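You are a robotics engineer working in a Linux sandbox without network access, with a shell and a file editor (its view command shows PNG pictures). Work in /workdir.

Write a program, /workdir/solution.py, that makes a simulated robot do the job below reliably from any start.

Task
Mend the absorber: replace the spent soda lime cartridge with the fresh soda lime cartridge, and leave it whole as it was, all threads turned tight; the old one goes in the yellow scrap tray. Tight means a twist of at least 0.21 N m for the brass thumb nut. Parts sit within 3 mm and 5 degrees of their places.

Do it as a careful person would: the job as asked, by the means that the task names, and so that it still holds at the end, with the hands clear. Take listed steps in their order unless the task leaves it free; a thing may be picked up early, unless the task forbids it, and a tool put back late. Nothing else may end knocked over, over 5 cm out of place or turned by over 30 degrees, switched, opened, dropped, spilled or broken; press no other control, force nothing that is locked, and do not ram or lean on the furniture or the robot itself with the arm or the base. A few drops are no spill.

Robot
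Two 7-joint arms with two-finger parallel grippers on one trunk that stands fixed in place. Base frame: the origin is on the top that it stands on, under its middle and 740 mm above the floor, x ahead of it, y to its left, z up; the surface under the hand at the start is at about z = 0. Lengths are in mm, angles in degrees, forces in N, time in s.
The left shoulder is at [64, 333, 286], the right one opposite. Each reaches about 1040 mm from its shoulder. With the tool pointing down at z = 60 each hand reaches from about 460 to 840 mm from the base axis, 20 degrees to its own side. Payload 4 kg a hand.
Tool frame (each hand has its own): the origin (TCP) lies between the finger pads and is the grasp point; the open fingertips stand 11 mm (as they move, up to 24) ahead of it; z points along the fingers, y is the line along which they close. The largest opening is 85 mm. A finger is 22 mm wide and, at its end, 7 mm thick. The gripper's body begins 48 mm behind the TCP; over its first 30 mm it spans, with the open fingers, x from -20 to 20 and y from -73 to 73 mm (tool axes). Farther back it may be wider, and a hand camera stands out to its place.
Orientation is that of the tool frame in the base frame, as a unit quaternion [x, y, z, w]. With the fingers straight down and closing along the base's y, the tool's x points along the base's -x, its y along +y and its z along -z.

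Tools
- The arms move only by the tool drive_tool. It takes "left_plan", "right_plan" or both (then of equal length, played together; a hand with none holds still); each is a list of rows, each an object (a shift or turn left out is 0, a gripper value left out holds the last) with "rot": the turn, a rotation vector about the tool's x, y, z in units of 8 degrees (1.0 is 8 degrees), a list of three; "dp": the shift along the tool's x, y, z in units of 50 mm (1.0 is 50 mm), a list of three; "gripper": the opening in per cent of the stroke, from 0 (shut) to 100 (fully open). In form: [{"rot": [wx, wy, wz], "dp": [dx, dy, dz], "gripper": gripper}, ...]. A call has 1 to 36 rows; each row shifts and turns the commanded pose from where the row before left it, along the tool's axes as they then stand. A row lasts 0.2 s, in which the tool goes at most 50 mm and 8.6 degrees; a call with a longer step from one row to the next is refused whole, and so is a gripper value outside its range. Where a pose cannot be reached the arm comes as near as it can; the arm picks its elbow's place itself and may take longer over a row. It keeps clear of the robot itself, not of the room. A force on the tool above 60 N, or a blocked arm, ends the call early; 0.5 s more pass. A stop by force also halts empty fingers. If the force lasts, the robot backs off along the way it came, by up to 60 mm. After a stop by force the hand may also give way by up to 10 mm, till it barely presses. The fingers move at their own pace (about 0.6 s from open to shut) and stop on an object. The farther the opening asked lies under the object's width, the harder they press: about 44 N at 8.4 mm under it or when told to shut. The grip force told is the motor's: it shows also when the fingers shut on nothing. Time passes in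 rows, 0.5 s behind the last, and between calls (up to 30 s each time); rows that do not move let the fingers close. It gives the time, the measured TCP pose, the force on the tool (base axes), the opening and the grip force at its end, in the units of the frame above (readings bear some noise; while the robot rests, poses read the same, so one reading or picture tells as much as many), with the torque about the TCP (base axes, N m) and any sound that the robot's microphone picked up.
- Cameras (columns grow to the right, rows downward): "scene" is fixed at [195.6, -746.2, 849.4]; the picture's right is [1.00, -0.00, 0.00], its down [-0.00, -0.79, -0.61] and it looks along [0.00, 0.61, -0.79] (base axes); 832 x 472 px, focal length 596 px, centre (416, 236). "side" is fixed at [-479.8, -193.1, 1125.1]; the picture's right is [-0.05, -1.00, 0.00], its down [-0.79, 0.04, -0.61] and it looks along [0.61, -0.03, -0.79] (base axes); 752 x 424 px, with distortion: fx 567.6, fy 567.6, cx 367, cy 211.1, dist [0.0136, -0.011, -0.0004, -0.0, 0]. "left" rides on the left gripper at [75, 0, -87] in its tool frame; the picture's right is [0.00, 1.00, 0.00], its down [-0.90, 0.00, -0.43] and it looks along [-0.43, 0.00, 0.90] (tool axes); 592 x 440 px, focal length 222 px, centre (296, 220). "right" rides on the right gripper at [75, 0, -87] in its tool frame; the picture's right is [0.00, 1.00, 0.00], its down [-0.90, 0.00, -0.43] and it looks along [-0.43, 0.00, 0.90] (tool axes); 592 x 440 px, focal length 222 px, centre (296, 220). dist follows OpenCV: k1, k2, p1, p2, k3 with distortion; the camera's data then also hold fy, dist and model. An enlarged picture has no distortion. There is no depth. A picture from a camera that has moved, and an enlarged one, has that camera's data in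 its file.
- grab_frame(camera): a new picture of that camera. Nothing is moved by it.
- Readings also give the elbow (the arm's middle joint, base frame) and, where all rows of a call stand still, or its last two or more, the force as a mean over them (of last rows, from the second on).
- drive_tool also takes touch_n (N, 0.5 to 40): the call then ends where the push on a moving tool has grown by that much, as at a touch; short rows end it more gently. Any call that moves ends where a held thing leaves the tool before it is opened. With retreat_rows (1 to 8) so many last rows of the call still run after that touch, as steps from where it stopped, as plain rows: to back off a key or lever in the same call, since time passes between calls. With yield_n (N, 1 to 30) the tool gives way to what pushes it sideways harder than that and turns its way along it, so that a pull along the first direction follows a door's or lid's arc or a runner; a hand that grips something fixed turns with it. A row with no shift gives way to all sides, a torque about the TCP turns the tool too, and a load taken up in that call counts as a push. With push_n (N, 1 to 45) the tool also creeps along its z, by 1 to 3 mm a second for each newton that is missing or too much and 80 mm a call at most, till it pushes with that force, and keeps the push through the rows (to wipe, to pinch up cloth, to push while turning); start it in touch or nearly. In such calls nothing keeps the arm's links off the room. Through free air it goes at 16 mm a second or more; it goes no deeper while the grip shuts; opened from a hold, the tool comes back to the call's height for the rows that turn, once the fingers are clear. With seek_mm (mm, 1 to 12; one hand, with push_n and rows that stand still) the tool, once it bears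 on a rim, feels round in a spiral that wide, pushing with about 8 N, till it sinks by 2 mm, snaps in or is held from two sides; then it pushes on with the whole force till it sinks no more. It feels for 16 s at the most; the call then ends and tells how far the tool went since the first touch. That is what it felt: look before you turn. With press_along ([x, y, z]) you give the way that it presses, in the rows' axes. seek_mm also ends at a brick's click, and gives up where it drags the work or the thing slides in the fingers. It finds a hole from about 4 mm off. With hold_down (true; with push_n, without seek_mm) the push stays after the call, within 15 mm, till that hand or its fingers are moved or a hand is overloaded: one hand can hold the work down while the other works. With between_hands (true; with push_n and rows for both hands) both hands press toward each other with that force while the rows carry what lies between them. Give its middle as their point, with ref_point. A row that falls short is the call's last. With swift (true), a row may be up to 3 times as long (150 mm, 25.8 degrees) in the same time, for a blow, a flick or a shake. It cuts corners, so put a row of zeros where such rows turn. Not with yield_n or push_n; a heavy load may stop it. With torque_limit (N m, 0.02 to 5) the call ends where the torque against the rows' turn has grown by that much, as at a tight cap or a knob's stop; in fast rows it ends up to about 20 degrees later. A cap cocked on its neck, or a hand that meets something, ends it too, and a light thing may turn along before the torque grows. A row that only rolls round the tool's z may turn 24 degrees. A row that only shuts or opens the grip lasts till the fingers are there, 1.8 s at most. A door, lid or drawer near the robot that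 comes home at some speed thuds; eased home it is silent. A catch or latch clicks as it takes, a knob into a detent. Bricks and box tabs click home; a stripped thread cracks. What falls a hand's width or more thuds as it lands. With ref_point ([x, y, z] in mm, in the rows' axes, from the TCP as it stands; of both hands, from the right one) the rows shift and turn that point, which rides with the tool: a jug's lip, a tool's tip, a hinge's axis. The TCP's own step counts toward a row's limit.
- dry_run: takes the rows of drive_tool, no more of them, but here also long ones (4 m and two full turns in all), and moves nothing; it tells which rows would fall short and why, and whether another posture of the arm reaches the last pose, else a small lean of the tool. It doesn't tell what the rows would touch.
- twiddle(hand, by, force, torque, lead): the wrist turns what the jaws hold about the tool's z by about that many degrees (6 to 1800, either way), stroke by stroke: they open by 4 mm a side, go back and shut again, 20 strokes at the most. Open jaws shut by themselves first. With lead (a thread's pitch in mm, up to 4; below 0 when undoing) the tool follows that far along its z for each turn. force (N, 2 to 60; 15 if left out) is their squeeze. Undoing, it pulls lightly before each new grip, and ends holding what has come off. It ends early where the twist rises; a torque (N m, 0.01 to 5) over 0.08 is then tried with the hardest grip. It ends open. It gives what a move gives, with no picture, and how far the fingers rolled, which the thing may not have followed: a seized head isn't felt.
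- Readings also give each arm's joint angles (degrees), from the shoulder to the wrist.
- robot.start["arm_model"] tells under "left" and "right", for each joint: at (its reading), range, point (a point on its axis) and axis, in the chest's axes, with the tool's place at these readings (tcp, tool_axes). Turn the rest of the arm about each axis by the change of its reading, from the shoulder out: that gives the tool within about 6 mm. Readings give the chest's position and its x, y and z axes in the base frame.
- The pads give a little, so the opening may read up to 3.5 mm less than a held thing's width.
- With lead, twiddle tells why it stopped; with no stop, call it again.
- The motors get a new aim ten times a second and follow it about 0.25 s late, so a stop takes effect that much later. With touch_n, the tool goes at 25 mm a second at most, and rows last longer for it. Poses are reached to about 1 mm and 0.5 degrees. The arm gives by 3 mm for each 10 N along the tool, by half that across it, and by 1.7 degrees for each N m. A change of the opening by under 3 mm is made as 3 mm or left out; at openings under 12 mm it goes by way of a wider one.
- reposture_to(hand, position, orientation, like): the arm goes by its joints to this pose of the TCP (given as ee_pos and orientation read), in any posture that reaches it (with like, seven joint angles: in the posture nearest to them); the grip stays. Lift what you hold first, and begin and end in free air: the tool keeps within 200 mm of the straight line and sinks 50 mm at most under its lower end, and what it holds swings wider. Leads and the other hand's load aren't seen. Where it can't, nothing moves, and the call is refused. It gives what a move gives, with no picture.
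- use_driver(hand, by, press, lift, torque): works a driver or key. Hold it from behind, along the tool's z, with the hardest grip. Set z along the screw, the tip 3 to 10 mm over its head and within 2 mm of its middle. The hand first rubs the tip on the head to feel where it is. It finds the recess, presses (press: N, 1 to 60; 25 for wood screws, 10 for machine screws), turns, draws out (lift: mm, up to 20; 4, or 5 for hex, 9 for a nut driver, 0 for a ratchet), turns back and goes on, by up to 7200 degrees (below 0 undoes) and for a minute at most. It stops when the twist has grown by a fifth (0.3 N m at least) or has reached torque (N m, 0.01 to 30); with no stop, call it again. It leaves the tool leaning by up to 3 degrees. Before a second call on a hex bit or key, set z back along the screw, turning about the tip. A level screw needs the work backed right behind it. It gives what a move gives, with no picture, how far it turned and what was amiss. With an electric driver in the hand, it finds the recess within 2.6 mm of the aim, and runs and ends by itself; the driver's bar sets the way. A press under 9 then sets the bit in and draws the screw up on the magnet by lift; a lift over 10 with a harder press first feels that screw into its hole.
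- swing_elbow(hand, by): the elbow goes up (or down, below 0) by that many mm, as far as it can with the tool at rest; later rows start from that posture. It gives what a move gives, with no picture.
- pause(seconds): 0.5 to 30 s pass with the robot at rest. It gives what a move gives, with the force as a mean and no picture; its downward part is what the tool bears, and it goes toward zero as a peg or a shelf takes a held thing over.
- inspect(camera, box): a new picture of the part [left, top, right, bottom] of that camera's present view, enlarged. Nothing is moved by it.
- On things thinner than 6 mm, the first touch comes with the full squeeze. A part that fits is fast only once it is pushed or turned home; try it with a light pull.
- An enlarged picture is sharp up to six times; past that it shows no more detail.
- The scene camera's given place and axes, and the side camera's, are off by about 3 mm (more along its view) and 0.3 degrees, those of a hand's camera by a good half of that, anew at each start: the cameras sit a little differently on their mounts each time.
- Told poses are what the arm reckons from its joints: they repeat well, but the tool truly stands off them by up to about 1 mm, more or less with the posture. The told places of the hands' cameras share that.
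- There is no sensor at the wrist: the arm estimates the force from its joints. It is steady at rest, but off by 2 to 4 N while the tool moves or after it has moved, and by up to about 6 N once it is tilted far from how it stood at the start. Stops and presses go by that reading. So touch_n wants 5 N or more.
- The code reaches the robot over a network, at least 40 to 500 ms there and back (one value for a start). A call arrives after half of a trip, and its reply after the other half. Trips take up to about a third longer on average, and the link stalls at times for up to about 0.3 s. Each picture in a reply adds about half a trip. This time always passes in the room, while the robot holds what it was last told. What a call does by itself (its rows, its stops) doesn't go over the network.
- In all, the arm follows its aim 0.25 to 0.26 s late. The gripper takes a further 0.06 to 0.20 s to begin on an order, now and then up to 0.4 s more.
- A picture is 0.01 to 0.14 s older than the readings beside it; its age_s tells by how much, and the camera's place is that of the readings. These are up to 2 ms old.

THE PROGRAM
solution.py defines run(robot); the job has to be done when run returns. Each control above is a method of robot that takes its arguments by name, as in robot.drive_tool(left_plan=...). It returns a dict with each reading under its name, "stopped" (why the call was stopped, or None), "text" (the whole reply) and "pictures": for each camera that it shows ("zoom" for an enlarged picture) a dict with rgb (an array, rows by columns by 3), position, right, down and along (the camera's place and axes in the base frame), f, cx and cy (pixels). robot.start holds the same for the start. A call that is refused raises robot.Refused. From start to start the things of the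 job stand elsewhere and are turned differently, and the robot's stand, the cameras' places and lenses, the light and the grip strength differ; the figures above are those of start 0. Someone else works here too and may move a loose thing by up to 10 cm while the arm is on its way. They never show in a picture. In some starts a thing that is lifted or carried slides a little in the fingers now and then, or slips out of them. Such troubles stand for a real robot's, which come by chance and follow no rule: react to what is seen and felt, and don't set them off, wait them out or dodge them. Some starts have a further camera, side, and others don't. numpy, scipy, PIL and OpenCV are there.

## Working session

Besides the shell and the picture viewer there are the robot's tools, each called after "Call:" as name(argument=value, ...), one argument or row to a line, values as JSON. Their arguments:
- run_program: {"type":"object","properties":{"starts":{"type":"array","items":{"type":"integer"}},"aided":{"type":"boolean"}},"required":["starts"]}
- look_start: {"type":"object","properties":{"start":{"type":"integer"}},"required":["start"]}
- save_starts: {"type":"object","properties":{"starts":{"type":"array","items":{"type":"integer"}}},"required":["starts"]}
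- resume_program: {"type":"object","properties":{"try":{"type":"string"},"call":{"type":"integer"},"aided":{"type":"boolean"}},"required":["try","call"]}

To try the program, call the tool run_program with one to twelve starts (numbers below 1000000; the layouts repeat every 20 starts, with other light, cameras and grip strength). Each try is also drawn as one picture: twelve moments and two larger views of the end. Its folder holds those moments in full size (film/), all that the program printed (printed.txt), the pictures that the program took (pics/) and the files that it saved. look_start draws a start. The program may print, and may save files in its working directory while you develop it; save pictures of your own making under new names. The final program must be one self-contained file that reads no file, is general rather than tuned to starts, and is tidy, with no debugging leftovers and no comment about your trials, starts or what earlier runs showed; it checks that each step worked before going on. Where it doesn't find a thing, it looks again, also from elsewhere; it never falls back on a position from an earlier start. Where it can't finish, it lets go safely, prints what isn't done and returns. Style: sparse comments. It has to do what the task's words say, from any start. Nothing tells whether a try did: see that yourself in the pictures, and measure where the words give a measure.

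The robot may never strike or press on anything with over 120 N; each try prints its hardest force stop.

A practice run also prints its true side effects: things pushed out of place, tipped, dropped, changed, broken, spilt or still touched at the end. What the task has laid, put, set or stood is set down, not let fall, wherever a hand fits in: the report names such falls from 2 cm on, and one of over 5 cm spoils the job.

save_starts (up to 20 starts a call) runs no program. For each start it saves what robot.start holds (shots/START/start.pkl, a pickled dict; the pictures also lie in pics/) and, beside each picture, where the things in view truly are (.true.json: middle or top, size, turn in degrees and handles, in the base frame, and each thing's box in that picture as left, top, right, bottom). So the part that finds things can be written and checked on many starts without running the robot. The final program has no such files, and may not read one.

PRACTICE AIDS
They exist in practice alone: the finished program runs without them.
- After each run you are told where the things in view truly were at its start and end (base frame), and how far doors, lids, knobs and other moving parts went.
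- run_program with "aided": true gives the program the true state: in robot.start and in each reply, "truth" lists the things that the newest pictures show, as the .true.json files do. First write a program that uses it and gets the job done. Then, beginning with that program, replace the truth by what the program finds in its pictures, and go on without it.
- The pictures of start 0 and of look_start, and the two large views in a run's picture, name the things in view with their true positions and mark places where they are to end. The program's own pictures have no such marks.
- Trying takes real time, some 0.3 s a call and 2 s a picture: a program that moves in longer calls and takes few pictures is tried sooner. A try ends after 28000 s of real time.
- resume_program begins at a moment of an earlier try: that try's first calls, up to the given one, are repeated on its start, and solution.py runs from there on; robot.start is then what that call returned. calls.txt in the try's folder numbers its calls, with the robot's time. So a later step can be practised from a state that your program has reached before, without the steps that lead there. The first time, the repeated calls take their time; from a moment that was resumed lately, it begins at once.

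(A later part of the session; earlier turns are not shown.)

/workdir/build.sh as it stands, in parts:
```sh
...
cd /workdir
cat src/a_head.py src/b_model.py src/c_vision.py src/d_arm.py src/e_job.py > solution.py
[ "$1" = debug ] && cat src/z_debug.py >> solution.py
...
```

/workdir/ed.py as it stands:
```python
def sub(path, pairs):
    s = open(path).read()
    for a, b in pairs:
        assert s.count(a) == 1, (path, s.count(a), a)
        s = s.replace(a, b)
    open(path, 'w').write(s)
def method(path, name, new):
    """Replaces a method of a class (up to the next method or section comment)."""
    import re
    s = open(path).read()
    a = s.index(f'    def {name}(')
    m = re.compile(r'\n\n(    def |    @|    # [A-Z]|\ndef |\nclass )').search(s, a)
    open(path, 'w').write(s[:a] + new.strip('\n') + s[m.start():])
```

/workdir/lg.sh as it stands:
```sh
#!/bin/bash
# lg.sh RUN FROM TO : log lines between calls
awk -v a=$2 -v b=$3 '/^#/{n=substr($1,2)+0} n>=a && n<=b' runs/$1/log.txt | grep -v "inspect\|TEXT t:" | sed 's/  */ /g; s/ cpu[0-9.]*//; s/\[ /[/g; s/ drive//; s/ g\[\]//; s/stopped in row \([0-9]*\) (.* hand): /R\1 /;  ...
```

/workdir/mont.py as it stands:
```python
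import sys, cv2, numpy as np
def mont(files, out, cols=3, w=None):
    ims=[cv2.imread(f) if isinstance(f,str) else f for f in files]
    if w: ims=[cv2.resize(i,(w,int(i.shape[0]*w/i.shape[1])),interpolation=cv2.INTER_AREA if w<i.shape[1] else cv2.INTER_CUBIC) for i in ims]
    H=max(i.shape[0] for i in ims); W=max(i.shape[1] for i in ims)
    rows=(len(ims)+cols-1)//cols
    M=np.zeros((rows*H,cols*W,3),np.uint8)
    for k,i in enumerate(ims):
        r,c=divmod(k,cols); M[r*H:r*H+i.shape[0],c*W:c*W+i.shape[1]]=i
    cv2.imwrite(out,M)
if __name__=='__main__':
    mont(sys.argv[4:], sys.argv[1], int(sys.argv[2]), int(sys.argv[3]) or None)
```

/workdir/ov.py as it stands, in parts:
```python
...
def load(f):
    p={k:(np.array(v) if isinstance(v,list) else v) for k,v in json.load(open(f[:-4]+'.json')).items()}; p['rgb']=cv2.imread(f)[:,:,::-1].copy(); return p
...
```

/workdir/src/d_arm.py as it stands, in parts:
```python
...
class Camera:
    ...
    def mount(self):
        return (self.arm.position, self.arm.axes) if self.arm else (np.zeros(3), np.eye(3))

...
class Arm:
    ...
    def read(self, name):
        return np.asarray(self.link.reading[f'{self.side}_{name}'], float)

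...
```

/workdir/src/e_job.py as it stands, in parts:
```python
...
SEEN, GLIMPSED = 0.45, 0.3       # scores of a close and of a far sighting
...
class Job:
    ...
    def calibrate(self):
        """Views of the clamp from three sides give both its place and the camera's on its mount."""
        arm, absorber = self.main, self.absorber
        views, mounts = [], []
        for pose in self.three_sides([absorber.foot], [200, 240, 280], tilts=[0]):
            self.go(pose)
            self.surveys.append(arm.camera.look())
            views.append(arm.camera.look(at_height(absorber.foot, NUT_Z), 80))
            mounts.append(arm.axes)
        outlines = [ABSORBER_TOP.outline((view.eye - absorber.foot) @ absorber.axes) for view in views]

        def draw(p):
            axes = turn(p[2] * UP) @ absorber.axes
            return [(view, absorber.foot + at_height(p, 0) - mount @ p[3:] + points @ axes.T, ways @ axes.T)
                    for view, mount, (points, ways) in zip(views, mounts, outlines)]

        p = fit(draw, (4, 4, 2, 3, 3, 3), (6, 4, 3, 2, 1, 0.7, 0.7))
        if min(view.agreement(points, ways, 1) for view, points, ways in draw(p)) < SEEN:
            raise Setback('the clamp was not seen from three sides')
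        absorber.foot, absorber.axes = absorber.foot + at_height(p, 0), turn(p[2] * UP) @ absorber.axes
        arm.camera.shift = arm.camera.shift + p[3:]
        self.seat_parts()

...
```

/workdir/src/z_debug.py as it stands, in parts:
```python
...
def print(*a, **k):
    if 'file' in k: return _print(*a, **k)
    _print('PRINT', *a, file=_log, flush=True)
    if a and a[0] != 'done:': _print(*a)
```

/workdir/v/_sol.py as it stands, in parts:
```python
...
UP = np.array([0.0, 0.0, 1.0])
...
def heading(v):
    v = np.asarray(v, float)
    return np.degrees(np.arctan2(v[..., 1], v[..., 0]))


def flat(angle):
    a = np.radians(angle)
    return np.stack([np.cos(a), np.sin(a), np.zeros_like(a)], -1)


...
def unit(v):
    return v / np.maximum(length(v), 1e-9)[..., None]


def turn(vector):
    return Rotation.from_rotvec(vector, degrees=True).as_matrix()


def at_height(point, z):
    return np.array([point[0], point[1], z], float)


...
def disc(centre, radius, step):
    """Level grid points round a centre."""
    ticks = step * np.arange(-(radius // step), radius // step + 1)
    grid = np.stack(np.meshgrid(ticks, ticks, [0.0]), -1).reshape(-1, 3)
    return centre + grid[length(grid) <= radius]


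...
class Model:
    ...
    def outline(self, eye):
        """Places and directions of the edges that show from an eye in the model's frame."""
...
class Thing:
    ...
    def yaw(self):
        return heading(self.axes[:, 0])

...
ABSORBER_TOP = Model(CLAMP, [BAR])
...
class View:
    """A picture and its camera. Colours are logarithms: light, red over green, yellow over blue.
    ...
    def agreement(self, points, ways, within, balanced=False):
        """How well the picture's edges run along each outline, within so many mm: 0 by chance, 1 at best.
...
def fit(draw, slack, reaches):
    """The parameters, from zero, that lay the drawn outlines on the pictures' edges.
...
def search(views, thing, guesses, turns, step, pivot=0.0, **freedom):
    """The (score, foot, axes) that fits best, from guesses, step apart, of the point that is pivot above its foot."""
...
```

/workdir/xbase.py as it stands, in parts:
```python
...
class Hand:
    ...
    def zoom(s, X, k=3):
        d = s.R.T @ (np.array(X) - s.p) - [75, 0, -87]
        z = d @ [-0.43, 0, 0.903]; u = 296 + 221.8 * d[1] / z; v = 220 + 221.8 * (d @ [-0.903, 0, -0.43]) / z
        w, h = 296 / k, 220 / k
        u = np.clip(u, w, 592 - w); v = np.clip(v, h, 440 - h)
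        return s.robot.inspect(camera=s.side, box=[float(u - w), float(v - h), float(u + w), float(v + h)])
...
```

Call:
run_program(
  starts=[100,102,103,104,106,107,108,112,113,115,117,119],
  aided=false,
)

```text
start 100: the program ran to its end; ended at 840 s after 374 calls; force stops 0; side effects: none; picture: runs/015_start100/film.png
truly, at the start (base frame, mm): fresh soda lime cartridge middle [159.0, 26.0, 34.0], turned -154.0 degrees; seal ring middle [207.0, -189.0, 96.0], turned -45.0 degrees; clamp lid middle [207.0, -189.0, 116.0], turned -45.0 degrees; brass thumb nut middle [169.0, -151.0, 121.0], turned -45.0 degrees; brass thumb nut middle [245.0, -227.0, 121.0], turned -45.0 degrees; spent soda lime cartridge middle [207.0, -189.0, 64.0], turned -45.0 degrees; yellow scrap tray top [413.0, -337.0, 4.0], turned -57.0 degrees; leaflet middle [429.0, 8.0, 133.0], turned -48.0 degrees; scrap tray middle [413.0, -337.0, 15.0], turned -57.0 degrees
truly, at the end (base frame, mm): fresh soda lime cartridge middle [208.0, -189.0, 64.0], turned 176.0 degrees; seal ring middle [208.0, -190.0, 96.0], turned -46.0 degrees; clamp lid middle [208.0, -189.0, 116.0], turned 135.0 degrees; brass thumb nut middle [169.0, -151.0, 122.0], turned -83.0 degrees; brass thumb nut middle [245.0, -227.0, 121.0], turned 39.0 degrees; spent soda lime cartridge middle [413.0, -338.0, 38.0], turned -30.0 degrees; yellow scrap tray top [413.0, -337.0, 4.0], turned -57.0 degrees; scrap tray middle [413.0, -337.0, 15.0], turned -57.0 degrees; leaflet middle [429.0, 8.0, 133.0], turned -48.0 degrees
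cpu 32

start 102: the program ran to its end; ended at 58 s after 48 calls; force stops 0; side effects: none; picture: runs/015_start102/film.png
truly, at the start (base frame, mm): fresh soda lime cartridge middle [100.0, -164.0, 34.0], turned 131.0 degrees; seal ring middle [263.0, -180.0, 96.0], turned -90.0 degrees; clamp lid middle [263.0, -180.0, 116.0], turned -90.0 degrees; brass thumb nut middle [263.0, -126.0, 121.0], turned -90.0 degrees; brass thumb nut middle [263.0, -234.0, 121.0], turned -90.0 degrees; spent soda lime cartridge middle [263.0, -180.0, 64.0], turned -90.0 degrees; yellow scrap tray top [279.0, -385.0, 4.0], turned -89.0 degrees; scrap tray middle [279.0, -385.0, 15.0], turned -89.0 degrees; leaflet middle [569.0, -194.0, 133.0], turned -97.0 degrees
truly, at the end (base frame, mm): fresh soda lime cartridge middle [100.0, -164.0, 34.0], turned 131.0 degrees; seal ring middle [263.0, -180.0, 96.0], turned -90.0 degrees; clamp lid middle [263.0, -180.0, 116.0], turned -90.0 degrees; brass thumb nut middle [263.0, -126.0, 121.0], turned -90.0 degrees; brass thumb nut middle [263.0, -234.0, 121.0], turned -90.0 degrees; spent soda lime cartridge middle [263.0, -180.0, 64.0], turned -90.0 degrees; yellow scrap tray top [279.0, -385.0, 4.0], turned -89.0 degrees; scrap tray middle [279.0, -385.0, 15.0], turned -89.0 degrees; leaflet middle [569.0, -194.0, 133.0], turned -97.0 degrees
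the clamp was not seen from three sides
the clamp was not seen from three sides
the clamp was not seen from three sides
Stopped: the clamp was not seen from three sides. Not done: find the absorber, the tray and the fresh cartridge; take off the first nut; take off the second nut; take off the lid; take off the seal ring; put the spent cartridge in the tray; seat the fresh cartridge; put the seal ring back; put the lid back; run the first nut down; run the second nut down; tighten the second nut; tighten the first nut; check the second nut
cpu 3

start 103: the program ran to its end; ended at 821 s after 362 calls; force stops 0; side effects: none; picture: runs/015_start103/film.png
truly, at the start (base frame, mm): fresh soda lime cartridge middle [23.0, -126.0, 34.0], turned -30.0 degrees; seal ring middle [136.0, -118.0, 96.0], turned -45.0 degrees; clamp lid middle [136.0, -118.0, 116.0], turned -45.0 degrees; brass thumb nut middle [98.0, -80.0, 121.0], turned -45.0 degrees; brass thumb nut middle [175.0, -156.0, 121.0], turned -45.0 degrees; spent soda lime cartridge middle [136.0, -118.0, 64.0], turned -45.0 degrees; yellow scrap tray top [299.0, -253.0, 4.0], turned -48.0 degrees; leaflet middle [408.0, 39.0, 133.0], turned -54.0 degrees; scrap tray middle [299.0, -253.0, 15.0], turned -48.0 degrees
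truly, at the end (base frame, mm): fresh soda lime cartridge middle [137.0, -119.0, 64.0], turned 90.0 degrees; seal ring middle [137.0, -119.0, 96.0], turned -45.0 degrees; clamp lid middle [137.0, -119.0, 116.0], turned -45.0 degrees; brass thumb nut middle [98.0, -80.0, 122.0], turned -165.0 degrees; brass thumb nut middle [175.0, -156.0, 121.0], turned 13.0 degrees; spent soda lime cartridge middle [300.0, -254.0, 38.0], turned -30.0 degrees; yellow scrap tray top [299.0, -253.0, 4.0], turned -48.0 degrees; scrap tray middle [299.0, -253.0, 15.0], turned -48.0 degrees; leaflet middle [408.0, 39.0, 133.0], turned -54.0 degrees
cpu 30

start 104: the program ran to its end; ended at 976 s after 367 calls; force stops 0; side effects: none; picture: runs/015_start104/film.png
truly, at the start (base frame, mm): fresh soda lime cartridge middle [182.0, 99.0, 34.0], turned 29.0 degrees; seal ring middle [207.0, -118.0, 96.0], turned -45.0 degrees; clamp lid middle [207.0, -118.0, 116.0], turned -45.0 degrees; brass thumb nut middle [169.0, -80.0, 121.0], turned -45.0 degrees; brass thumb nut middle [245.0, -156.0, 121.0], turned -45.0 degrees; spent soda lime cartridge middle [207.0, -118.0, 64.0], turned -45.0 degrees; yellow scrap tray top [401.0, -285.0, 4.0], turned -29.0 degrees; leaflet middle [515.0, 5.0, 133.0], turned -59.0 degrees; scrap tray middle [401.0, -285.0, 15.0], turned -29.0 degrees
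truly, at the end (base frame, mm): fresh soda lime cartridge middle [208.0, -119.0, 64.0], turned 14.0 degrees; seal ring middle [208.0, -118.0, 96.0], turned -45.0 degrees; clamp lid middle [207.0, -117.0, 116.0], turned -45.0 degrees; brass thumb nut middle [169.0, -80.0, 122.0], turned -53.0 degrees; brass thumb nut middle [245.0, -156.0, 121.0], turned -144.0 degrees; spent soda lime cartridge middle [402.0, -285.0, 38.0], turned -30.0 degrees; yellow scrap tray top [401.0, -285.0, 4.0], turned -29.0 degrees; scrap tray middle [401.0, -285.0, 15.0], turned -29.0 degrees; leaflet middle [515.0, 5.0, 133.0], turned -59.0 degrees
cpu 31

start 106: the program ran to its end; ended at 62 s after 49 calls; force stops 0; side effects: none; picture: runs/015_start106/film.png
truly, at the start (base frame, mm): fresh soda lime cartridge middle [141.0, -228.0, 34.0], turned 161.0 degrees; seal ring middle [243.0, -153.0, 96.0], turned -45.0 degrees; clamp lid middle [243.0, -153.0, 116.0], turned -45.0 degrees; brass thumb nut middle [204.0, -115.0, 121.0], turned -45.0 degrees; brass thumb nut middle [281.0, -192.0, 121.0], turned -45.0 degrees; spent soda lime cartridge middle [243.0, -153.0, 64.0], turned -45.0 degrees; yellow scrap tray top [439.0, -307.0, 4.0], turned -14.0 degrees; leaflet middle [387.0, 49.0, 133.0], turned -46.0 degrees; scrap tray middle [439.0, -307.0, 15.0], turned -14.0 degrees
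truly, at the end (base frame, mm): fresh soda lime cartridge middle [141.0, -228.0, 34.0], turned 161.0 degrees; seal ring middle [243.0, -153.0, 96.0], turned -45.0 degrees; clamp lid middle [243.0, -153.0, 116.0], turned -45.0 degrees; brass thumb nut middle [204.0, -115.0, 121.0], turned -45.0 degrees; brass thumb nut middle [281.0, -192.0, 121.0], turned -45.0 degrees; spent soda lime cartridge middle [243.0, -153.0, 64.0], turned -45.0 degrees; yellow scrap tray top [439.0, -307.0, 4.0], turned -14.0 degrees; leaflet middle [387.0, 49.0, 133.0], turned -46.0 degrees; scrap tray middle [439.0, -307.0, 15.0], turned -14.0 degrees
the clamp was not seen from three sides
the clamp was not seen from three sides
the clamp was not seen from three sides
Stopped: the clamp was not seen from three sides. Not done: find the absorber, the tray and the fresh cartridge; take off the first nut; take off the second nut; take off the lid; take off the seal ring; put the spent cartridge in the tray; seat the fresh cartridge; put the seal ring back; put the lid back; run the first nut down; run the second nut down; tighten the second nut; tighten the first nut; check the second nut
cpu 3

start 107: the program ran to its end; ended at 900 s after 378 calls; force stops 0; side effects: none; picture: runs/015_start107/film.png
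truly, at the start (base frame, mm): fresh soda lime cartridge middle [235.0, -33.0, 34.0], turned 120.0 degrees; seal ring middle [263.0, -180.0, 96.0], turned -90.0 degrees; clamp lid middle [263.0, -180.0, 116.0], turned -90.0 degrees; brass thumb nut middle [263.0, -126.0, 121.0], turned -90.0 degrees; brass thumb nut middle [263.0, -234.0, 121.0], turned -90.0 degrees; spent soda lime cartridge middle [263.0, -180.0, 64.0], turned -90.0 degrees; yellow scrap tray top [210.0, -429.0, 4.0], turned -70.0 degrees; leaflet middle [531.0, -51.0, 133.0], turned -90.0 degrees; scrap tray middle [210.0, -429.0, 15.0], turned -70.0 degrees
truly, at the end (base frame, mm): fresh soda lime cartridge middle [263.0, -180.0, 64.0], turned 162.0 degrees; seal ring middle [263.0, -180.0, 96.0], turned -89.0 degrees; clamp lid middle [262.0, -179.0, 116.0], turned -90.0 degrees; brass thumb nut middle [263.0, -126.0, 122.0], turned 3.0 degrees; brass thumb nut middle [263.0, -234.0, 121.0], turned 157.0 degrees; spent soda lime cartridge middle [211.0, -429.0, 38.0], turned -147.0 degrees; yellow scrap tray top [210.0, -429.0, 4.0], turned -70.0 degrees; scrap tray middle [210.0, -429.0, 15.0], turned -70.0 degrees; leaflet middle [531.0, -51.0, 133.0], turned -90.0 degrees
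cpu 34

start 108: the program ran to its end; ended at 957 s after 362 calls; force stops 0; side effects: none; picture: runs/015_start108/film.png
truly, at the start (base frame, mm): fresh soda lime cartridge middle [117.0, -1.0, 34.0], turned -22.0 degrees; seal ring middle [213.0, -130.0, 96.0], turned -90.0 degrees; clamp lid middle [213.0, -130.0, 116.0], turned -90.0 degrees; brass thumb nut middle [213.0, -76.0, 121.0], turned -90.0 degrees; brass thumb nut middle [213.0, -184.0, 121.0], turned -90.0 degrees; spent soda lime cartridge middle [213.0, -130.0, 64.0], turned -90.0 degrees; yellow scrap tray top [279.0, -411.0, 4.0], turned -118.0 degrees; leaflet middle [494.0, -103.0, 133.0], turned -90.0 degrees; scrap tray middle [279.0, -411.0, 15.0], turned -118.0 degrees
truly, at the end (base frame, mm): fresh soda lime cartridge middle [213.0, -131.0, 64.0], turned -82.0 degrees; seal ring middle [213.0, -131.0, 96.0], turned -87.0 degrees; clamp lid middle [214.0, -131.0, 116.0], turned -90.0 degrees; brass thumb nut middle [213.0, -76.0, 122.0], turned 70.0 degrees; brass thumb nut middle [213.0, -184.0, 121.0], turned 6.0 degrees; spent soda lime cartridge middle [279.0, -410.0, 38.0], turned -165.0 degrees; yellow scrap tray top [279.0, -411.0, 4.0], turned -118.0 degrees; leaflet middle [494.0, -103.0, 133.0], turned -90.0 degrees; scrap tray middle [279.0, -411.0, 15.0], turned -118.0 degrees
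cpu 30

start 112: the program ran to its end; ended at 846 s after 358 calls; force stops 0; side effects: none; picture: runs/015_start112/film.png
truly, at the start (base frame, mm): fresh soda lime cartridge middle [161.0, 147.0, 34.0], turned 130.0 degrees; seal ring middle [213.0, -130.0, 96.0], turned -90.0 degrees; clamp lid middle [213.0, -130.0, 116.0], turned -90.0 degrees; brass thumb nut middle [213.0, -76.0, 121.0], turned -90.0 degrees; brass thumb nut middle [213.0, -184.0, 121.0], turned -90.0 degrees; spent soda lime cartridge middle [213.0, -130.0, 64.0], turned -90.0 degrees; yellow scrap tray top [217.0, -332.0, 4.0], turned -104.0 degrees; leaflet middle [520.0, -47.0, 133.0], turned -105.0 degrees; scrap tray middle [217.0, -332.0, 15.0], turned -104.0 degrees
truly, at the end (base frame, mm): fresh soda lime cartridge middle [214.0, -131.0, 64.0], turned 115.0 degrees; seal ring middle [214.0, -131.0, 96.0], turned -104.0 degrees; clamp lid middle [213.0, -131.0, 116.0], turned -90.0 degrees; brass thumb nut middle [213.0, -76.0, 122.0], turned 91.0 degrees; brass thumb nut middle [213.0, -184.0, 121.0], turned -163.0 degrees; spent soda lime cartridge middle [218.0, -333.0, 38.0], turned -88.0 degrees; yellow scrap tray top [217.0, -332.0, 4.0], turned -104.0 degrees; scrap tray middle [217.0, -332.0, 15.0], turned -104.0 degrees; leaflet middle [520.0, -47.0, 133.0], turned -105.0 degrees
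cpu 31

start 113: the program ran to its end; ended at 964 s after 382 calls; force stops 0; side effects: none; picture: runs/015_start113/film.png
truly, at the start (base frame, mm): fresh soda lime cartridge middle [60.0, -84.0, 34.0], turned -48.0 degrees; seal ring middle [172.0, -224.0, 96.0], turned -45.0 degrees; clamp lid middle [172.0, -224.0, 116.0], turned -45.0 degrees; brass thumb nut middle [134.0, -186.0, 121.0], turned -45.0 degrees; brass thumb nut middle [210.0, -262.0, 121.0], turned -45.0 degrees; spent soda lime cartridge middle [172.0, -224.0, 64.0], turned -45.0 degrees; yellow scrap tray top [266.0, -442.0, 4.0], turned -12.0 degrees; scrap tray middle [266.0, -442.0, 15.0], turned -12.0 degrees; leaflet middle [312.0, 30.0, 133.0], turned -39.0 degrees
truly, at the end (base frame, mm): fresh soda lime cartridge middle [172.0, -225.0, 64.0], turned -34.0 degrees; seal ring middle [172.0, -225.0, 96.0], turned -60.0 degrees; clamp lid middle [172.0, -225.0, 116.0], turned -45.0 degrees; brass thumb nut middle [134.0, -186.0, 122.0], turned 105.0 degrees; brass thumb nut middle [210.0, -262.0, 121.0], turned 36.0 degrees; spent soda lime cartridge middle [265.0, -440.0, 38.0], turned -45.0 degrees; yellow scrap tray top [266.0, -442.0, 4.0], turned -12.0 degrees; scrap tray middle [266.0, -442.0, 15.0], turned -12.0 degrees; leaflet middle [312.0, 30.0, 133.0], turned -39.0 degrees
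cpu 33

start 115: the program ran to its end; ended at 881 s after 360 calls; force stops 0; side effects: none; picture: runs/015_start115/film.png
truly, at the start (base frame, mm): fresh soda lime cartridge middle [178.0, 121.0, 34.0], turned 136.0 degrees; seal ring middle [172.0, -83.0, 96.0], turned -45.0 degrees; clamp lid middle [172.0, -83.0, 116.0], turned -45.0 degrees; brass thumb nut middle [134.0, -45.0, 121.0], turned -45.0 degrees; brass thumb nut middle [210.0, -121.0, 121.0], turned -45.0 degrees; spent soda lime cartridge middle [172.0, -83.0, 64.0], turned -45.0 degrees; yellow scrap tray top [398.0, -214.0, 4.0], turned -41.0 degrees; leaflet middle [412.0, 106.0, 133.0], turned -48.0 degrees; scrap tray middle [398.0, -214.0, 15.0], turned -41.0 degrees; leaflet middle [603.0, 349.0, 133.0], turned 135.0 degrees
truly, at the end (base frame, mm): fresh soda lime cartridge middle [172.0, -83.0, 64.0], turned 136.0 degrees; seal ring middle [173.0, -83.0, 96.0], turned 55.0 degrees; clamp lid middle [172.0, -83.0, 116.0], turned 135.0 degrees; brass thumb nut middle [134.0, -45.0, 122.0], turned -57.0 degrees; brass thumb nut middle [210.0, -121.0, 121.0], turned 17.0 degrees; spent soda lime cartridge middle [398.0, -216.0, 38.0], turned -32.0 degrees; yellow scrap tray top [398.0, -214.0, 4.0], turned -41.0 degrees; scrap tray middle [398.0, -214.0, 15.0], turned -41.0 degrees; leaflet middle [412.0, 106.0, 133.0], turned -48.0 degrees
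cpu 31

start 117: the program ran to its end; ended at 841 s after 360 calls; force stops 0; side effects: none; picture: runs/015_start117/film.png
truly, at the start (base frame, mm): fresh soda lime cartridge middle [210.0, -45.0, 34.0], turned 140.0 degrees; seal ring middle [263.0, -180.0, 96.0], turned -90.0 degrees; clamp lid middle [263.0, -180.0, 116.0], turned -90.0 degrees; brass thumb nut middle [263.0, -126.0, 121.0], turned -90.0 degrees; brass thumb nut middle [263.0, -234.0, 121.0], turned -90.0 degrees; spent soda lime cartridge middle [263.0, -180.0, 64.0], turned -90.0 degrees; yellow scrap tray top [269.0, -432.0, 4.0], turned -113.0 degrees; scrap tray middle [269.0, -432.0, 15.0], turned -113.0 degrees; leaflet middle [557.0, -248.0, 133.0], turned -106.0 degrees
truly, at the end (base frame, mm): fresh soda lime cartridge middle [263.0, -181.0, 64.0], turned 170.0 degrees; seal ring middle [263.0, -181.0, 96.0], turned -90.0 degrees; clamp lid middle [263.0, -181.0, 116.0], turned -90.0 degrees; brass thumb nut middle [263.0, -126.0, 122.0], turned 115.0 degrees; brass thumb nut middle [263.0, -234.0, 121.0], turned 2.0 degrees; spent soda lime cartridge middle [272.0, -432.0, 38.0], turned -165.0 degrees; yellow scrap tray top [269.0, -432.0, 4.0], turned -113.0 degrees; scrap tray middle [269.0, -432.0, 15.0], turned -113.0 degrees; leaflet middle [557.0, -248.0, 133.0], turned -106.0 degrees
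cpu 32

start 119: the program ran to its end; ended at 1015 s after 387 calls; force stops 0; side effects: none; picture: runs/015_start119/film.png
truly, at the start (base frame, mm): fresh soda lime cartridge middle [413.0, 222.0, 34.0], turned 147.0 degrees; seal ring middle [271.0, 182.0, 96.0], turned -135.0 degrees; clamp lid middle [271.0, 182.0, 116.0], turned -135.0 degrees; brass thumb nut middle [309.0, 220.0, 121.0], turned -135.0 degrees; brass thumb nut middle [233.0, 144.0, 121.0], turned -135.0 degrees; spent soda lime cartridge middle [271.0, 182.0, 64.0], turned -135.0 degrees; yellow scrap tray top [142.0, -90.0, 4.0], turned -105.0 degrees; leaflet middle [535.0, 18.0, 133.0], turned -139.0 degrees; scrap tray middle [142.0, -90.0, 15.0], turned -105.0 degrees
truly, at the end (base frame, mm): fresh soda lime cartridge middle [271.0, 182.0, 64.0], turned 168.0 degrees; seal ring middle [272.0, 183.0, 96.0], turned -134.0 degrees; clamp lid middle [271.0, 183.0, 116.0], turned -135.0 degrees; brass thumb nut middle [309.0, 220.0, 122.0], turned 74.0 degrees; brass thumb nut middle [233.0, 144.0, 121.0], turned 141.0 degrees; spent soda lime cartridge middle [142.0, -92.0, 38.0], turned 136.0 degrees; yellow scrap tray top [142.0, -90.0, 4.0], turned -105.0 degrees; scrap tray middle [142.0, -90.0, 15.0], turned -105.0 degrees; leaflet middle [535.0, 18.0, 133.0], turned -139.0 degrees
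fresh cartridge: the fresh cartridge is not where it was
cpu 48
```

```bash
cd /workdir; ./lg.sh 015_start102 0 20 | head -30; ./lg.sh 015_start106 0 20 | head -24; python3 - <<'E'
import glob,cv2,numpy as np
rows=[]
for s in (102,106):
    f=sorted(glob.glob(f'/workdir/runs/015_start{s}/pics/*zoom.png')); print(len(f))
    rows.append(np.hstack([cv2.resize(cv2.imread(f[i]),(592,440)) for i in (2,4,6)]))
cv2.imwrite('/workdir/v/a.png',np.vstack(rows))
E
```

```text
> find_absorber
#1 t4 r n14 -> [60.2 -630.5 400.5 -220.0 0.0] w85.3 F[0.0 -0.1 0.9] Mz-0.03 
#2 t5 swing r n0 {by: 14.58} -> [60.0 -630.4 400.5 -220.0 -0.1] w85.3 F[-0.1 -0.4 0.8] Mz0.01 
#3 t6 l n7 g[85] -> [377.9 -123.9 369.9 -127.2 -0.2] w85.3 F[0.8 -0.6 0.1] Mz-0.14 
#4 t9 l n8 g[85] -> [273.7 -181.6 330.6 -67.4 0.0] w85.3 F[0.5 0.2 -0.3] Mz-0.03 
 S1 absorber v1 score 0.82 [265.1 -183.9 0.0] yaw-89.9 
> calibrate
#6 t12 l n9 -> [269.0 -183.3 257.5 -135.6 -0.0] w85.3 F[0.3 -1.4 -0.8] Mz-0.04 
#7 t14 l n7 -> [265.1 -184.1 198.7 -188.4 -0.2] w85.3 F[-0.3 0.8 0.3] Mz0.04 
#10 t17 l n10 -> [264.8 -184.1 199.4 -120.7 -0.1] w85.3 F[0.1 -0.2 -1.6] Mz-0.09 
#11 t19 l n7 -> [265.5 -183.6 199.7 -68.2 -0.1] w85.3 F[0.0 -1.5 -0.8] Mz-0.04 
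#14 t22 l n9 -> [265.9 -183.2 199.7 -0.7 -0.1] w85.3 F[-0.4 0.6 -2.4] Mz0.02 
#15 t23 swing l n0 {by: 31.05} -> [265.9 -183.5 200.1 -0.9 -0.1] w85.3 F[0.1 -0.9 -0.5] Mz0.00 
#16 t25 l n7 -> [264.7 -183.9 198.7 52.1 0.2] w85.3 F[-0.2 -0.4 -1.7] Mz-0.02 
#17 t27 swing l n0 {by: 25.5} -> [264.8 -184.2 199.1 52.0 0.2] w85.3 F[-0.7 0.3 -1.9] Mz-0.09 
! calibrate: the clamp was not seen from three sides
PRINT the clamp was not seen from three sides
> calibrate
#20 t28 l n1 -> [265.2 -183.2 199.9 52.1 0.2] w85.3 F[-0.9 0.6 -1.1] Mz-0.08 
> find_absorber
#1 t3 r n12 -> [59.4 -630.0 400.3 -220.0 0.1] w85.1 F[1.8 1.1 0.1] Mz0.00 
#2 t6 l n7 g[85] -> [366.1 -95.1 362.2 -128.5 0.0] w85.1 F[0.5 -0.2 0.0] Mz0.14 
#3 t8 l n8 g[85] -> [240.2 -157.7 330.5 -69.6 -0.1] w85.1 F[0.5 -0.6 0.1] Mz0.29 
 S1 absorber v1 score 0.83 [242.7 -148.7 0.0] yaw-45.1 
> calibrate
#5 t11 l n9 -> [241.0 -152.4 256.2 -1.6 -0.2] w85.1 F[0.7 -0.6 0.3] Mz0.27 
#6 t12 swing l n0 {by: 18.99} -> [241.2 -152.4 256.7 -1.8 -0.1] w85.1 F[0.4 -0.9 -0.2] Mz-0.02 
#7 t14 l n7 -> [243.3 -148.6 199.7 50.8 0.2] w85.1 F[0.4 -1.0 0.3] Mz0.25 
#8 t16 swing l n0 {by: 23.92} -> [243.4 -148.7 199.9 50.7 0.1] w85.1 F[1.4 -1.3 -0.1] Mz0.15 
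#11 t19 l n9 -> [242.8 -148.6 199.8 -16.6 0.1] w85.1 F[-0.4 -0.4 -1.0] Mz0.03 
#12 t21 l n7 -> [244.1 -148.7 199.6 -68.9 0.2] w85.1 F[-0.8 0.2 -1.1] Mz0.14 
#15 t24 l n9 -> [243.9 -148.8 199.2 -136.6 -0.0] w85.1 F[0.6 -0.9 0.0] Mz0.26 
#16 t25 swing l n0 {by: 18.97} -> [243.9 -148.8 199.3 -136.4 -0.0] w85.1 F[0.4 -0.4 -0.6] Mz0.22 
#17 t27 l n7 -> [242.1 -148.5 200.5 -188.9 0.1] w85.1 F[-0.3 -0.7 -0.3] Mz0.16 
#18 t28 swing l n0 {by: 19.65} -> [242.5 -148.3 200.0 -188.8 0.1] w85.1 F[-0.5 -0.7 -0.5] Mz0.05 
! calibrate: the clamp was not seen from three sides
PRINT the clamp was not seen from three sides
> calibrate
19
19
```

View /workdir/v/a.png

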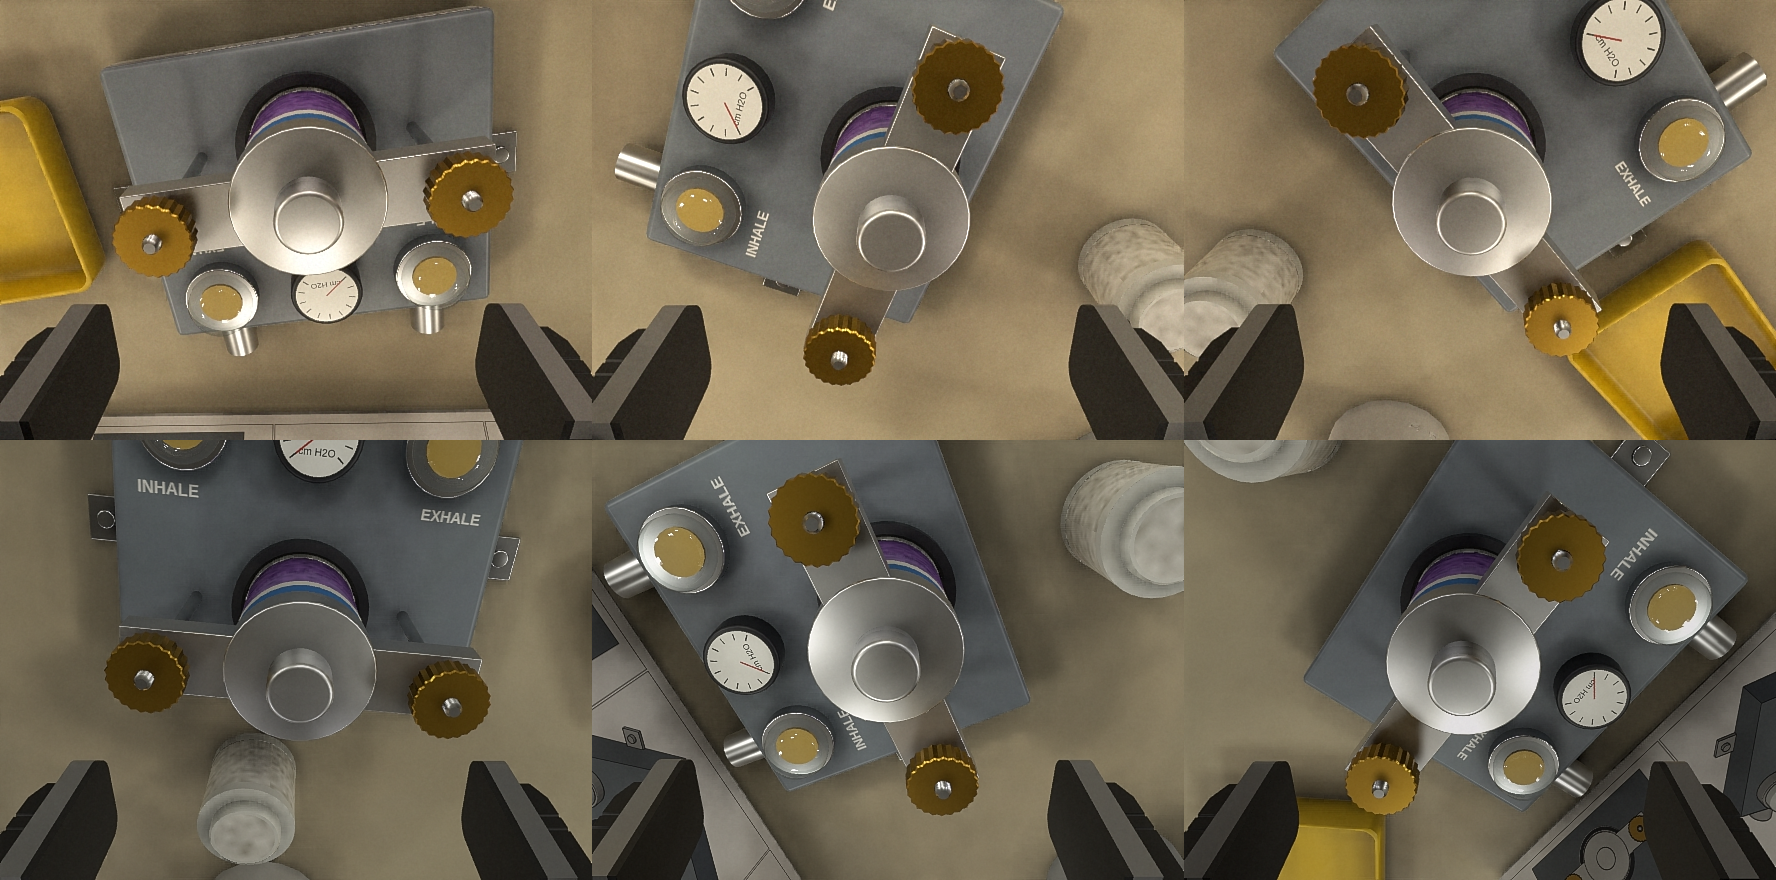

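```bash
cd /workdir && cat ov.py | head -20; cat > tcal.py <<'E'
import re,glob,sys,time,numpy as np
exec(''.join(open(f'src/{n}.py').read() for n in 'a_head b_model c_vision d_arm e_job'.split()))
from ov import load
np.set_printoptions(suppress=True,precision=2,linewidth=200)
CAM=np.array([[0,1,0],[-0.9,0,-0.43],[-0.43,0,0.9]]); CAM=unit(CAM)
def data(run):
    log=open(f'{run}/log.txt').read()
    m=re.search(r'S1 absorber v1 score \S+ \[(.*?)\] yaw(\S+)',log)
    f=sorted(glob.glob(f'{run}/pics/*zoom.png')); ps=[load(f[i]) for i in (2,4,6)]
    views=[View(p) for p in ps]; mounts=[v.axes.T@CAM for v in views]
    return np.array(m[1].split(),float),turn(float(m[2])*UP),views,mounts
def cal(foot,axes0,views,mounts,reaches=(6,4,3,2,1,0.7,0.7),slack=(4,4,2,3,3,3)):
    outlines=[ABSORBER_TOP.outline((v.eye-foot)@axes0) for v in views]
    def draw(p):
        axes=turn(p[2]*UP)@axes0
        return [(view,foot+at_height(p,0)-mount@p[3:]+points@axes.T,ways@axes.T) for view,mount,(points,ways) in zip(views,mounts,outlines)]
    p=fit(draw,slack,reaches)
    return np.array([v.agreement(a,b,1) for v,a,b in draw(p)]),foot+at_height(p,0),heading(axes0[:,0])+p[2],p[3:]
if __name__=='__main__':
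    for run in sys.argv[1:]:
        d=data(run); print(run,d[0],*cal(*d))
        for dz in (-4,4): 
            pass
E
python3 tcal.py runs/015_start*
```

```text
import json, cv2, numpy as np, sys
from xbase import down
from tri import proj
from mont import mont
def load(f):
    p={k:(np.array(v) if isinstance(v,list) else v) for k,v in json.load(open(f[:-4]+'.json')).items()}; p['rgb']=cv2.imread(f)[:,:,::-1].copy(); return p
if __name__=='__main__':
    import glob
    fs=sorted(glob.glob('runs/006_start18/pics/*zoom.png'))[:5]
    poses=[([302.4,-154.1,199.5],0)]*2+[([302.5,-153.1,199.7],-90.3)]*2+[([302.5,-154.3,199.9],-89.6)]
    ims=[]
    for k,(f,(P,yaw)) in enumerate(zip(fs,poses)):
        p=load(f); im=cv2.convertScaleAbs(p['rgb'][:,:,::-1],alpha=1.8); R=down(yaw)
        ax=0 if k in(0,1) else 1
        if k in (1,): ax=0
        if k in (3,4,2): ax=0 if k==3 else 1
        for a in range(-100,121,20):
            L=np.zeros((2,3));L[:,ax]=a;L[:,2]=[20,-200]; cv2.polylines(im,[proj(p,P+L@R.T).astype(np.int32)],False,(0,255,0) if a else (0,0,255))
        for z in range(-200,21,20):
            L=np.zeros((2,3));L[:,ax]=[-100,120];L[:,2]=z; cv2.polylines(im,[proj(p,P+L@R.T).astype(np.int32)],False,(0,255,0) if z else (0,0,255))
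runs/015_start100 [ 206.  -188.7    0. ] [0.77 0.81 0.81] [ 207.43 -189.14    0.  ] -44.983751530869945 [ 1.74 -0.49 -2.61]
runs/015_start102 [ 265.1 -183.9    0. ] [0.22 0.8  0.31] [ 264.38 -182.5     0.  ] -89.95667525796972 [ 0.28 -0.01 -1.7 ]
runs/015_start103 [ 135.7 -116.6    0. ] [0.8  0.8  0.76] [ 136.14 -117.7     0.  ] -44.95716128615393 [ 2.5  -0.3  -3.63]
runs/015_start104 [ 209.7 -119.5    0. ] [0.82 0.82 0.8 ] [ 207.8  -118.43    0.  ] -44.64636299867399 [-0.55  1.66 -2.79]
runs/015_start106 [ 242.7 -148.7    0. ] [0.22 0.82 0.26] [ 242.69 -149.94    0.  ] -44.928163702872666 [ 1.46  0.8  -3.57]
runs/015_start107 [ 263.4 -180.2    0. ] [0.77 0.81 0.79] [ 263.14 -180.33    0.  ] -90.1045793357676 [ 1.21  0.01 -0.18]
runs/015_start108 [ 211.3 -130.     0. ] [0.78 0.81 0.76] [ 212.43 -129.83    0.  ] -90.05412102804931 [-0.28 -0.65  4.5 ]
runs/015_start112 [ 213.5 -129.1    0. ] [0.75 0.82 0.75] [ 212.81 -129.26    0.  ] -89.96145478930224 [ 1.54  0.72 -5.13]
runs/015_start113 [ 170.6 -226.     0. ] [0.8  0.82 0.82] [ 171.92 -223.55    0.  ] -44.96010482583813 [-0.88 -1.74  0.23]
runs/015_start115 [170.7 -80.9   0. ] [0.78 0.81 0.8 ] [170.66 -82.26   0.  ] -45.087794989359615 [ 1.81  0.76 -4.02]
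runs/015_start117 [ 263.  -179.8    0. ] [0.77 0.8  0.78] [ 263.05 -180.26    0.  ] -89.95088080329775 [ 1.47  0.55 -0.4 ]
runs/015_start119 [271.4 180.7   0. ] [0.82 0.79 0.81] [270.55 181.91   0.  ] -135.1703786724116 [ 0.93 -0.66  0.28]
```

```bash
cd /workdir && python3 - <<'E'
from ed import *
sub('src/e_job.py',[("""        p = fit(draw, (4, 4, 2, 3, 3, 3), (6, 4, 3, 2, 1, 0.7, 0.7))
        if min(view.agreement(points, ways, 1) for view, points, ways in draw(p)) < SEEN:
""","""        def score(p):
            return min(view.agreement(points, ways, 1) for view, points, ways in draw(p))

        def fitted(guess):
            return guess + fit(lambda p: draw(guess + p), (4, 4, 2, 3, 3, 3), (4, 3, 2, 1, 0.7, 0.7))

        p = fitted(max((fitted(np.r_[offset, 0, 0, 0]) for offset in disc(np.zeros(3), 9, 4)), key=score))
        if score(p) < SEEN:
""")])
E
cat > tcal2.py <<'E'
from tcal import *
def cal2(foot,axes0,views,mounts):
    outlines=[ABSORBER_TOP.outline((v.eye-foot)@axes0) for v in views]
    def draw(p):
        axes=turn(p[2]*UP)@axes0
        return [(view,foot+at_height(p,0)-mount@p[3:]+points@axes.T,ways@axes.T) for view,mount,(points,ways) in zip(views,mounts,outlines)]
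    score=lambda p:min(v.agreement(a,b,1) for v,a,b in draw(p))
    fitted=lambda g:g+fit(lambda p:draw(g+p),(4,4,2,3,3,3),(4,3,2,1,0.7,0.7))
    fs=[fitted(np.r_[o,0,0,0]) for o in disc(np.zeros(3),9,4)]
    p=fitted(max(fs,key=score))
    return round(score(p),2),sum(score(f)>0.6 for f in fs),foot[:2]+p[:2],round(heading(axes0[:,0])+p[2],2),p[3:]
rng=np.random.default_rng(0)
for run in sys.argv[1:]:
    d=data(run); t=time.process_time(); r=cal2(*d); t=time.process_time()-t
    r2=cal2(d[0]+5*flat(rng.uniform(0,360)),turn(rng.uniform(-1.5,1.5)*UP)@d[1],*d[2:])
    print(run[5:],*r,'|',r2[0],r2[1],np.round(r2[2]-r[2],2),np.round(r2[4]-r[4],1),f'{t:.1f}s')
E
(python3 tcal2.py runs/013_start* > v/c1.txt &); python3 tcal2.py runs/015_start*; sleep 5; cat v/c1.txt
```

```text
015_start100 0.77 4 [ 207.43 -189.13] -45.0 [ 1.74 -0.49 -2.61] | 0.76 4 [-0.   -0.01] [-0. -0.  0.] 1.5s
015_start102 0.36 0 [ 261.82 -178.11] -89.96 [-1.39  1.06 -1.64] | 0.75 0 [ 1.16 -1.24] [-1.4 -1.  -0. ] 1.4s
015_start103 0.76 2 [ 136.15 -117.71] -44.96 [ 2.53 -0.3  -3.69] | 0.76 2 [ 0.01 -0.01] [-0.  0.  0.] 1.6s
015_start104 0.8 1 [ 207.79 -118.43] -44.63 [-0.55  1.66 -2.79] | 0.8 2 [0.   0.01] [-0.  0.  0.] 1.6s
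015_start106 0.76 0 [ 242.21 -152.95] -44.9 [ 4.32  2.3  -3.89] | 0.33 0 [-0.27  1.65] [-1.9 -0.3  0.1] 1.6s
015_start107 0.77 2 [ 263.13 -180.34] -90.09 [ 1.24  0.01 -0.25] | 0.77 2 [-0.   -0.01] [-0. -0.  0.] 1.7s
015_start108 0.76 1 [ 212.43 -129.85] -90.04 [-0.31 -0.64  4.55] | 0.75 2 [ 0.01 -0.03] [-0.   0.   0.1] 1.5s
015_start112 0.75 1 [ 212.81 -129.25] -89.96 [ 1.56  0.72 -5.15] | 0.75 2 [-0.    0.03] [ 0.   0.  -0.1] 1.6s
015_start113 0.8 3 [ 171.92 -223.55] -44.96 [-0.88 -1.74  0.2 ] | 0.8 3 [ 0.01 -0.02] [-0. -0.  0.] 1.6s
015_start115 0.78 2 [170.65 -82.26] -45.08 [ 1.83  0.76 -4.06] | 0.77 3 [ 0.02 -0.03] [ 0.  0. -0.] 1.5s
015_start117 0.77 2 [ 263.05 -180.28] -89.94 [ 1.46  0.55 -0.38] | 0.76 2 [-0.01  0.01] [ 0.  0. -0.] 1.7s
015_start119 0.79 3 [270.57 181.92] -135.15 [ 0.95 -0.67  0.29] | 0.79 4 [-0.01 -0.01] [-0.  0. -0.] 1.6s
013_start47 0.77 1 [ 262.64 -179.32] -90.07 [-0.07 -1.47 -1.57] | 0.77 1 [ 0.01 -0.01] [-0.  0.  0.] 1.5s
013_start53 0.79 4 [ 172.19 -224.79] -44.94 [-0.58  0.97  1.91] | 0.79 2 [-0.  0.] [-0. -0.  0.] 1.4s
013_start55 0.79 1 [170.96 -83.29] -45.11 [0.97 0.54 2.26] | 0.79 2 [-0.01  0.  ] [-0. -0.  0.] 1.6s
013_start61 0.78 2 [172.81 -82.22] -45.18 [ 2.51 -1.33 -1.95] | 0.78 1 [-0.    0.01] [-0.  0. -0.] 1.7s
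013_start65 0.79 3 [ 207.51 -118.71] -44.93 [-0.07  1.08 -0.94] | 0.79 3 [ 0.02 -0.  ] [-0.  0.  0.] 1.5s
013_start69 0.79 4 [ 241.08 -154.28] -44.88 [-0.11  0.86 -1.34] | 0.79 3 [-0.    0.01] [ 0. -0. -0.] 1.6s
013_start70 0.8 3 [ 241.37 -223.24] -44.77 [-0.09 -0.75  0.63] | 0.8 3 [ 0.02 -0.01] [-0.   0.   0.1] 1.5s
013_start74 0.77 1 [171.7  -83.16] -44.91 [ 2.74 -0.65 -2.56] | 0.77 1 [ 0. -0.] [ 0. -0. -0.] 1.5s
013_start76 0.78 1 [171.52 -82.33] -44.8 [ 3.44  1.57 -4.1 ] | 0.78 1 [-0.01  0.01] [-0.  0. -0.] 1.6s
013_start77 0.78 3 [ 262.97 -179.97] -90.06 [-0.39  1.2  -2.58] | 0.77 3 [0.   0.01] [ 0.  -0.  -0.1] 1.6s
013_start78 0.8 3 [ 242.94 -152.82] -45.18 [-0.99 -1.02 -2.86] | 0.79 2 [ 0. -0.] [-0. -0.  0.] 1.7s
013_start83 0.77 1 [ 135.58 -118.05] -45.3 [ 1.24  2.24 -0.17] | 0.77 1 [ 0.01 -0.  ] [-0. -0.  0.] 1.6s
```

```bash
cd /workdir && awk '/spent cartridge in the tray/{c=1} c' runs/015_start119/log.txt | grep -v "inspect\|^   R \|swing\|^#" | sed 's/  */ /g; s/ lean0.0//; s/ yaw0.0//;' | head -24 | cut -c1-140; grep "fresh cartridge v4" runs/015_start119/log.txt; echo; for r in runs/015_start*; do grep -h "^   S" $r/log.txt | awk -v r=$r '{n=$2; for(i=1;i<=NF;i++) if($i=="score"){s=$(i+1); v=$(i-1)}; k=n v; if(!(k in m)||s<m[k]) m[k]=s} END{printf "%s ", substr(r,15); for(k in m) printf "%s:%s ", k, m[k]; print ""}'; done
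```

```text
PRINT done: put the spent cartridge in the tray
> take fresh cartridge [414.1 220.2 52.0 45.0 0.0]
 S26 fresh cartridge v1 score 0.07 [427.3 226.2 0.0] cpu0.1 
! take: the fresh cartridge is not where it was
PRINT fresh cartridge: the fresh cartridge is not where it was
> recover fresh cartridge
 S27 fresh cartridge v1 score 0.09 [427.1 224.5 0.0] cpu0.1 
> hunt fresh cartridge
 S28 fresh cartridge v1 score 0.90 [481.9 214.8 0.0] cpu0.6 
 S29 fresh cartridge v1 score 0.60 [233.9 175.6 58.1] yaw-75.0 lean90.0 cpu4.4 
> study fresh cartridge
 S30 fresh cartridge v3 score 0.89 [482.0 215.4 0.9] yaw9.5 lean0.4 cpu0.5 
 STUDY fresh cartridge True [481.7 214.9 34.0] lean0 true None
> take fresh cartridge [481.7 214.9 52.0 54.5 0.0]
 S39 fresh cartridge v1 score 0.78 [481.9 215.2 0.0] cpu0.1 
 S40 fresh cartridge v1 score 0.81 [481.6 215.0 0.0] cpu0.1 
> put seat[270.6 181.9 30.0] [270.6 181.9 82.0 74.8 0.0]
> aim_load seat[270.6 181.9 30.0]
 H0 0.79 off [ 0.3 -0.7 -0.1]
 S41 fresh cartridge v1 score 0.79 [269.4 181.6 145.9] yaw20.3 lean0.1 cpu0.2 
 = [271.1 181.7 82.5 74.6 -0.2]
> lower [271.1 181.7 82.5 74.6 -0.2] 8
 = 4.70570300070311
 NOTE right joints allow a turn about the tool's z of: [220.0, -210.0]
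   S4 fresh cartridge v4 score 0.86 [414.1 220.2   0.0] yaw0.0 lean0.0 cpu1.8 

100 leafletv4:0.52 freshv4:0.82 scrapv1:0.83 scrapv4:0.80 absorberv1:0.84 clampv1:0.59 thumbv1:0.66 spentv1:0.90 sealv1:0.86 freshv1:0.61 
102 absorberv1:0.82 
103 leafletv4:0.66 freshv4:0.82 scrapv1:0.79 scrapv4:0.84 absorberv1:0.84 clampv1:0.57 thumbv1:0.56 spentv1:0.89 sealv1:0.85 freshv1:0.78 
104 leafletv4:0.58 freshv4:0.80 scrapv1:0.85 scrapv4:0.79 absorberv1:0.84 clampv1:0.57 thumbv1:0.72 spentv1:0.88 sealv1:0.83 freshv1:0.63 
106 absorberv1:0.83 
107 leafletv4:0.75 freshv4:0.80 scrapv1:0.85 scrapv4:0.83 absorberv1:0.83 clampv1:0.54 thumbv1:0.65 spentv1:0.89 sealv1:0.84 freshv1:0.74 
108 leafletv4:0.54 freshv4:0.78 scrapv1:0.62 scrapv4:0.65 absorberv1:0.83 clampv1:0.56 thumbv1:0.60 spentv1:0.83 sealv1:0.84 freshv1:0.46 
112 leafletv4:0.79 freshv4:0.76 scrapv1:0.90 scrapv4:0.72 absorberv1:0.82 clampv1:0.57 thumbv1:0.68 spentv1:0.89 sealv1:0.87 freshv1:0.66 
113 leafletv4:0.61 freshv4:0.76 scrapv1:0.75 scrapv4:0.78 absorberv1:0.84 clampv1:0.55 thumbv1:0.68 spentv1:0.91 sealv1:0.82 freshv1:0.61 
115 leafletv4:0.65 freshv4:0.78 scrapv1:0.86 scrapv4:0.85 absorberv1:0.83 clampv1:0.58 thumbv1:0.65 spentv1:0.87 sealv1:0.87 freshv1:0.64 
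117 leafletv4:0.46 freshv4:0.75 scrapv1:0.61 scrapv4:0.74 absorberv1:0.84 clampv1:0.58 thumbv1:0.64 spentv1:0.81 sealv1:0.86 freshv1:0.72 
119 freshv3:0.89 leafletv4:0.55 freshv4:0.86 scrapv1:0.84 scrapv4:0.84 absorberv1:0.83 clampv1:0.62 thumbv1:0.61 spentv1:0.88 sealv1:0.86 freshv1:0.07 
```

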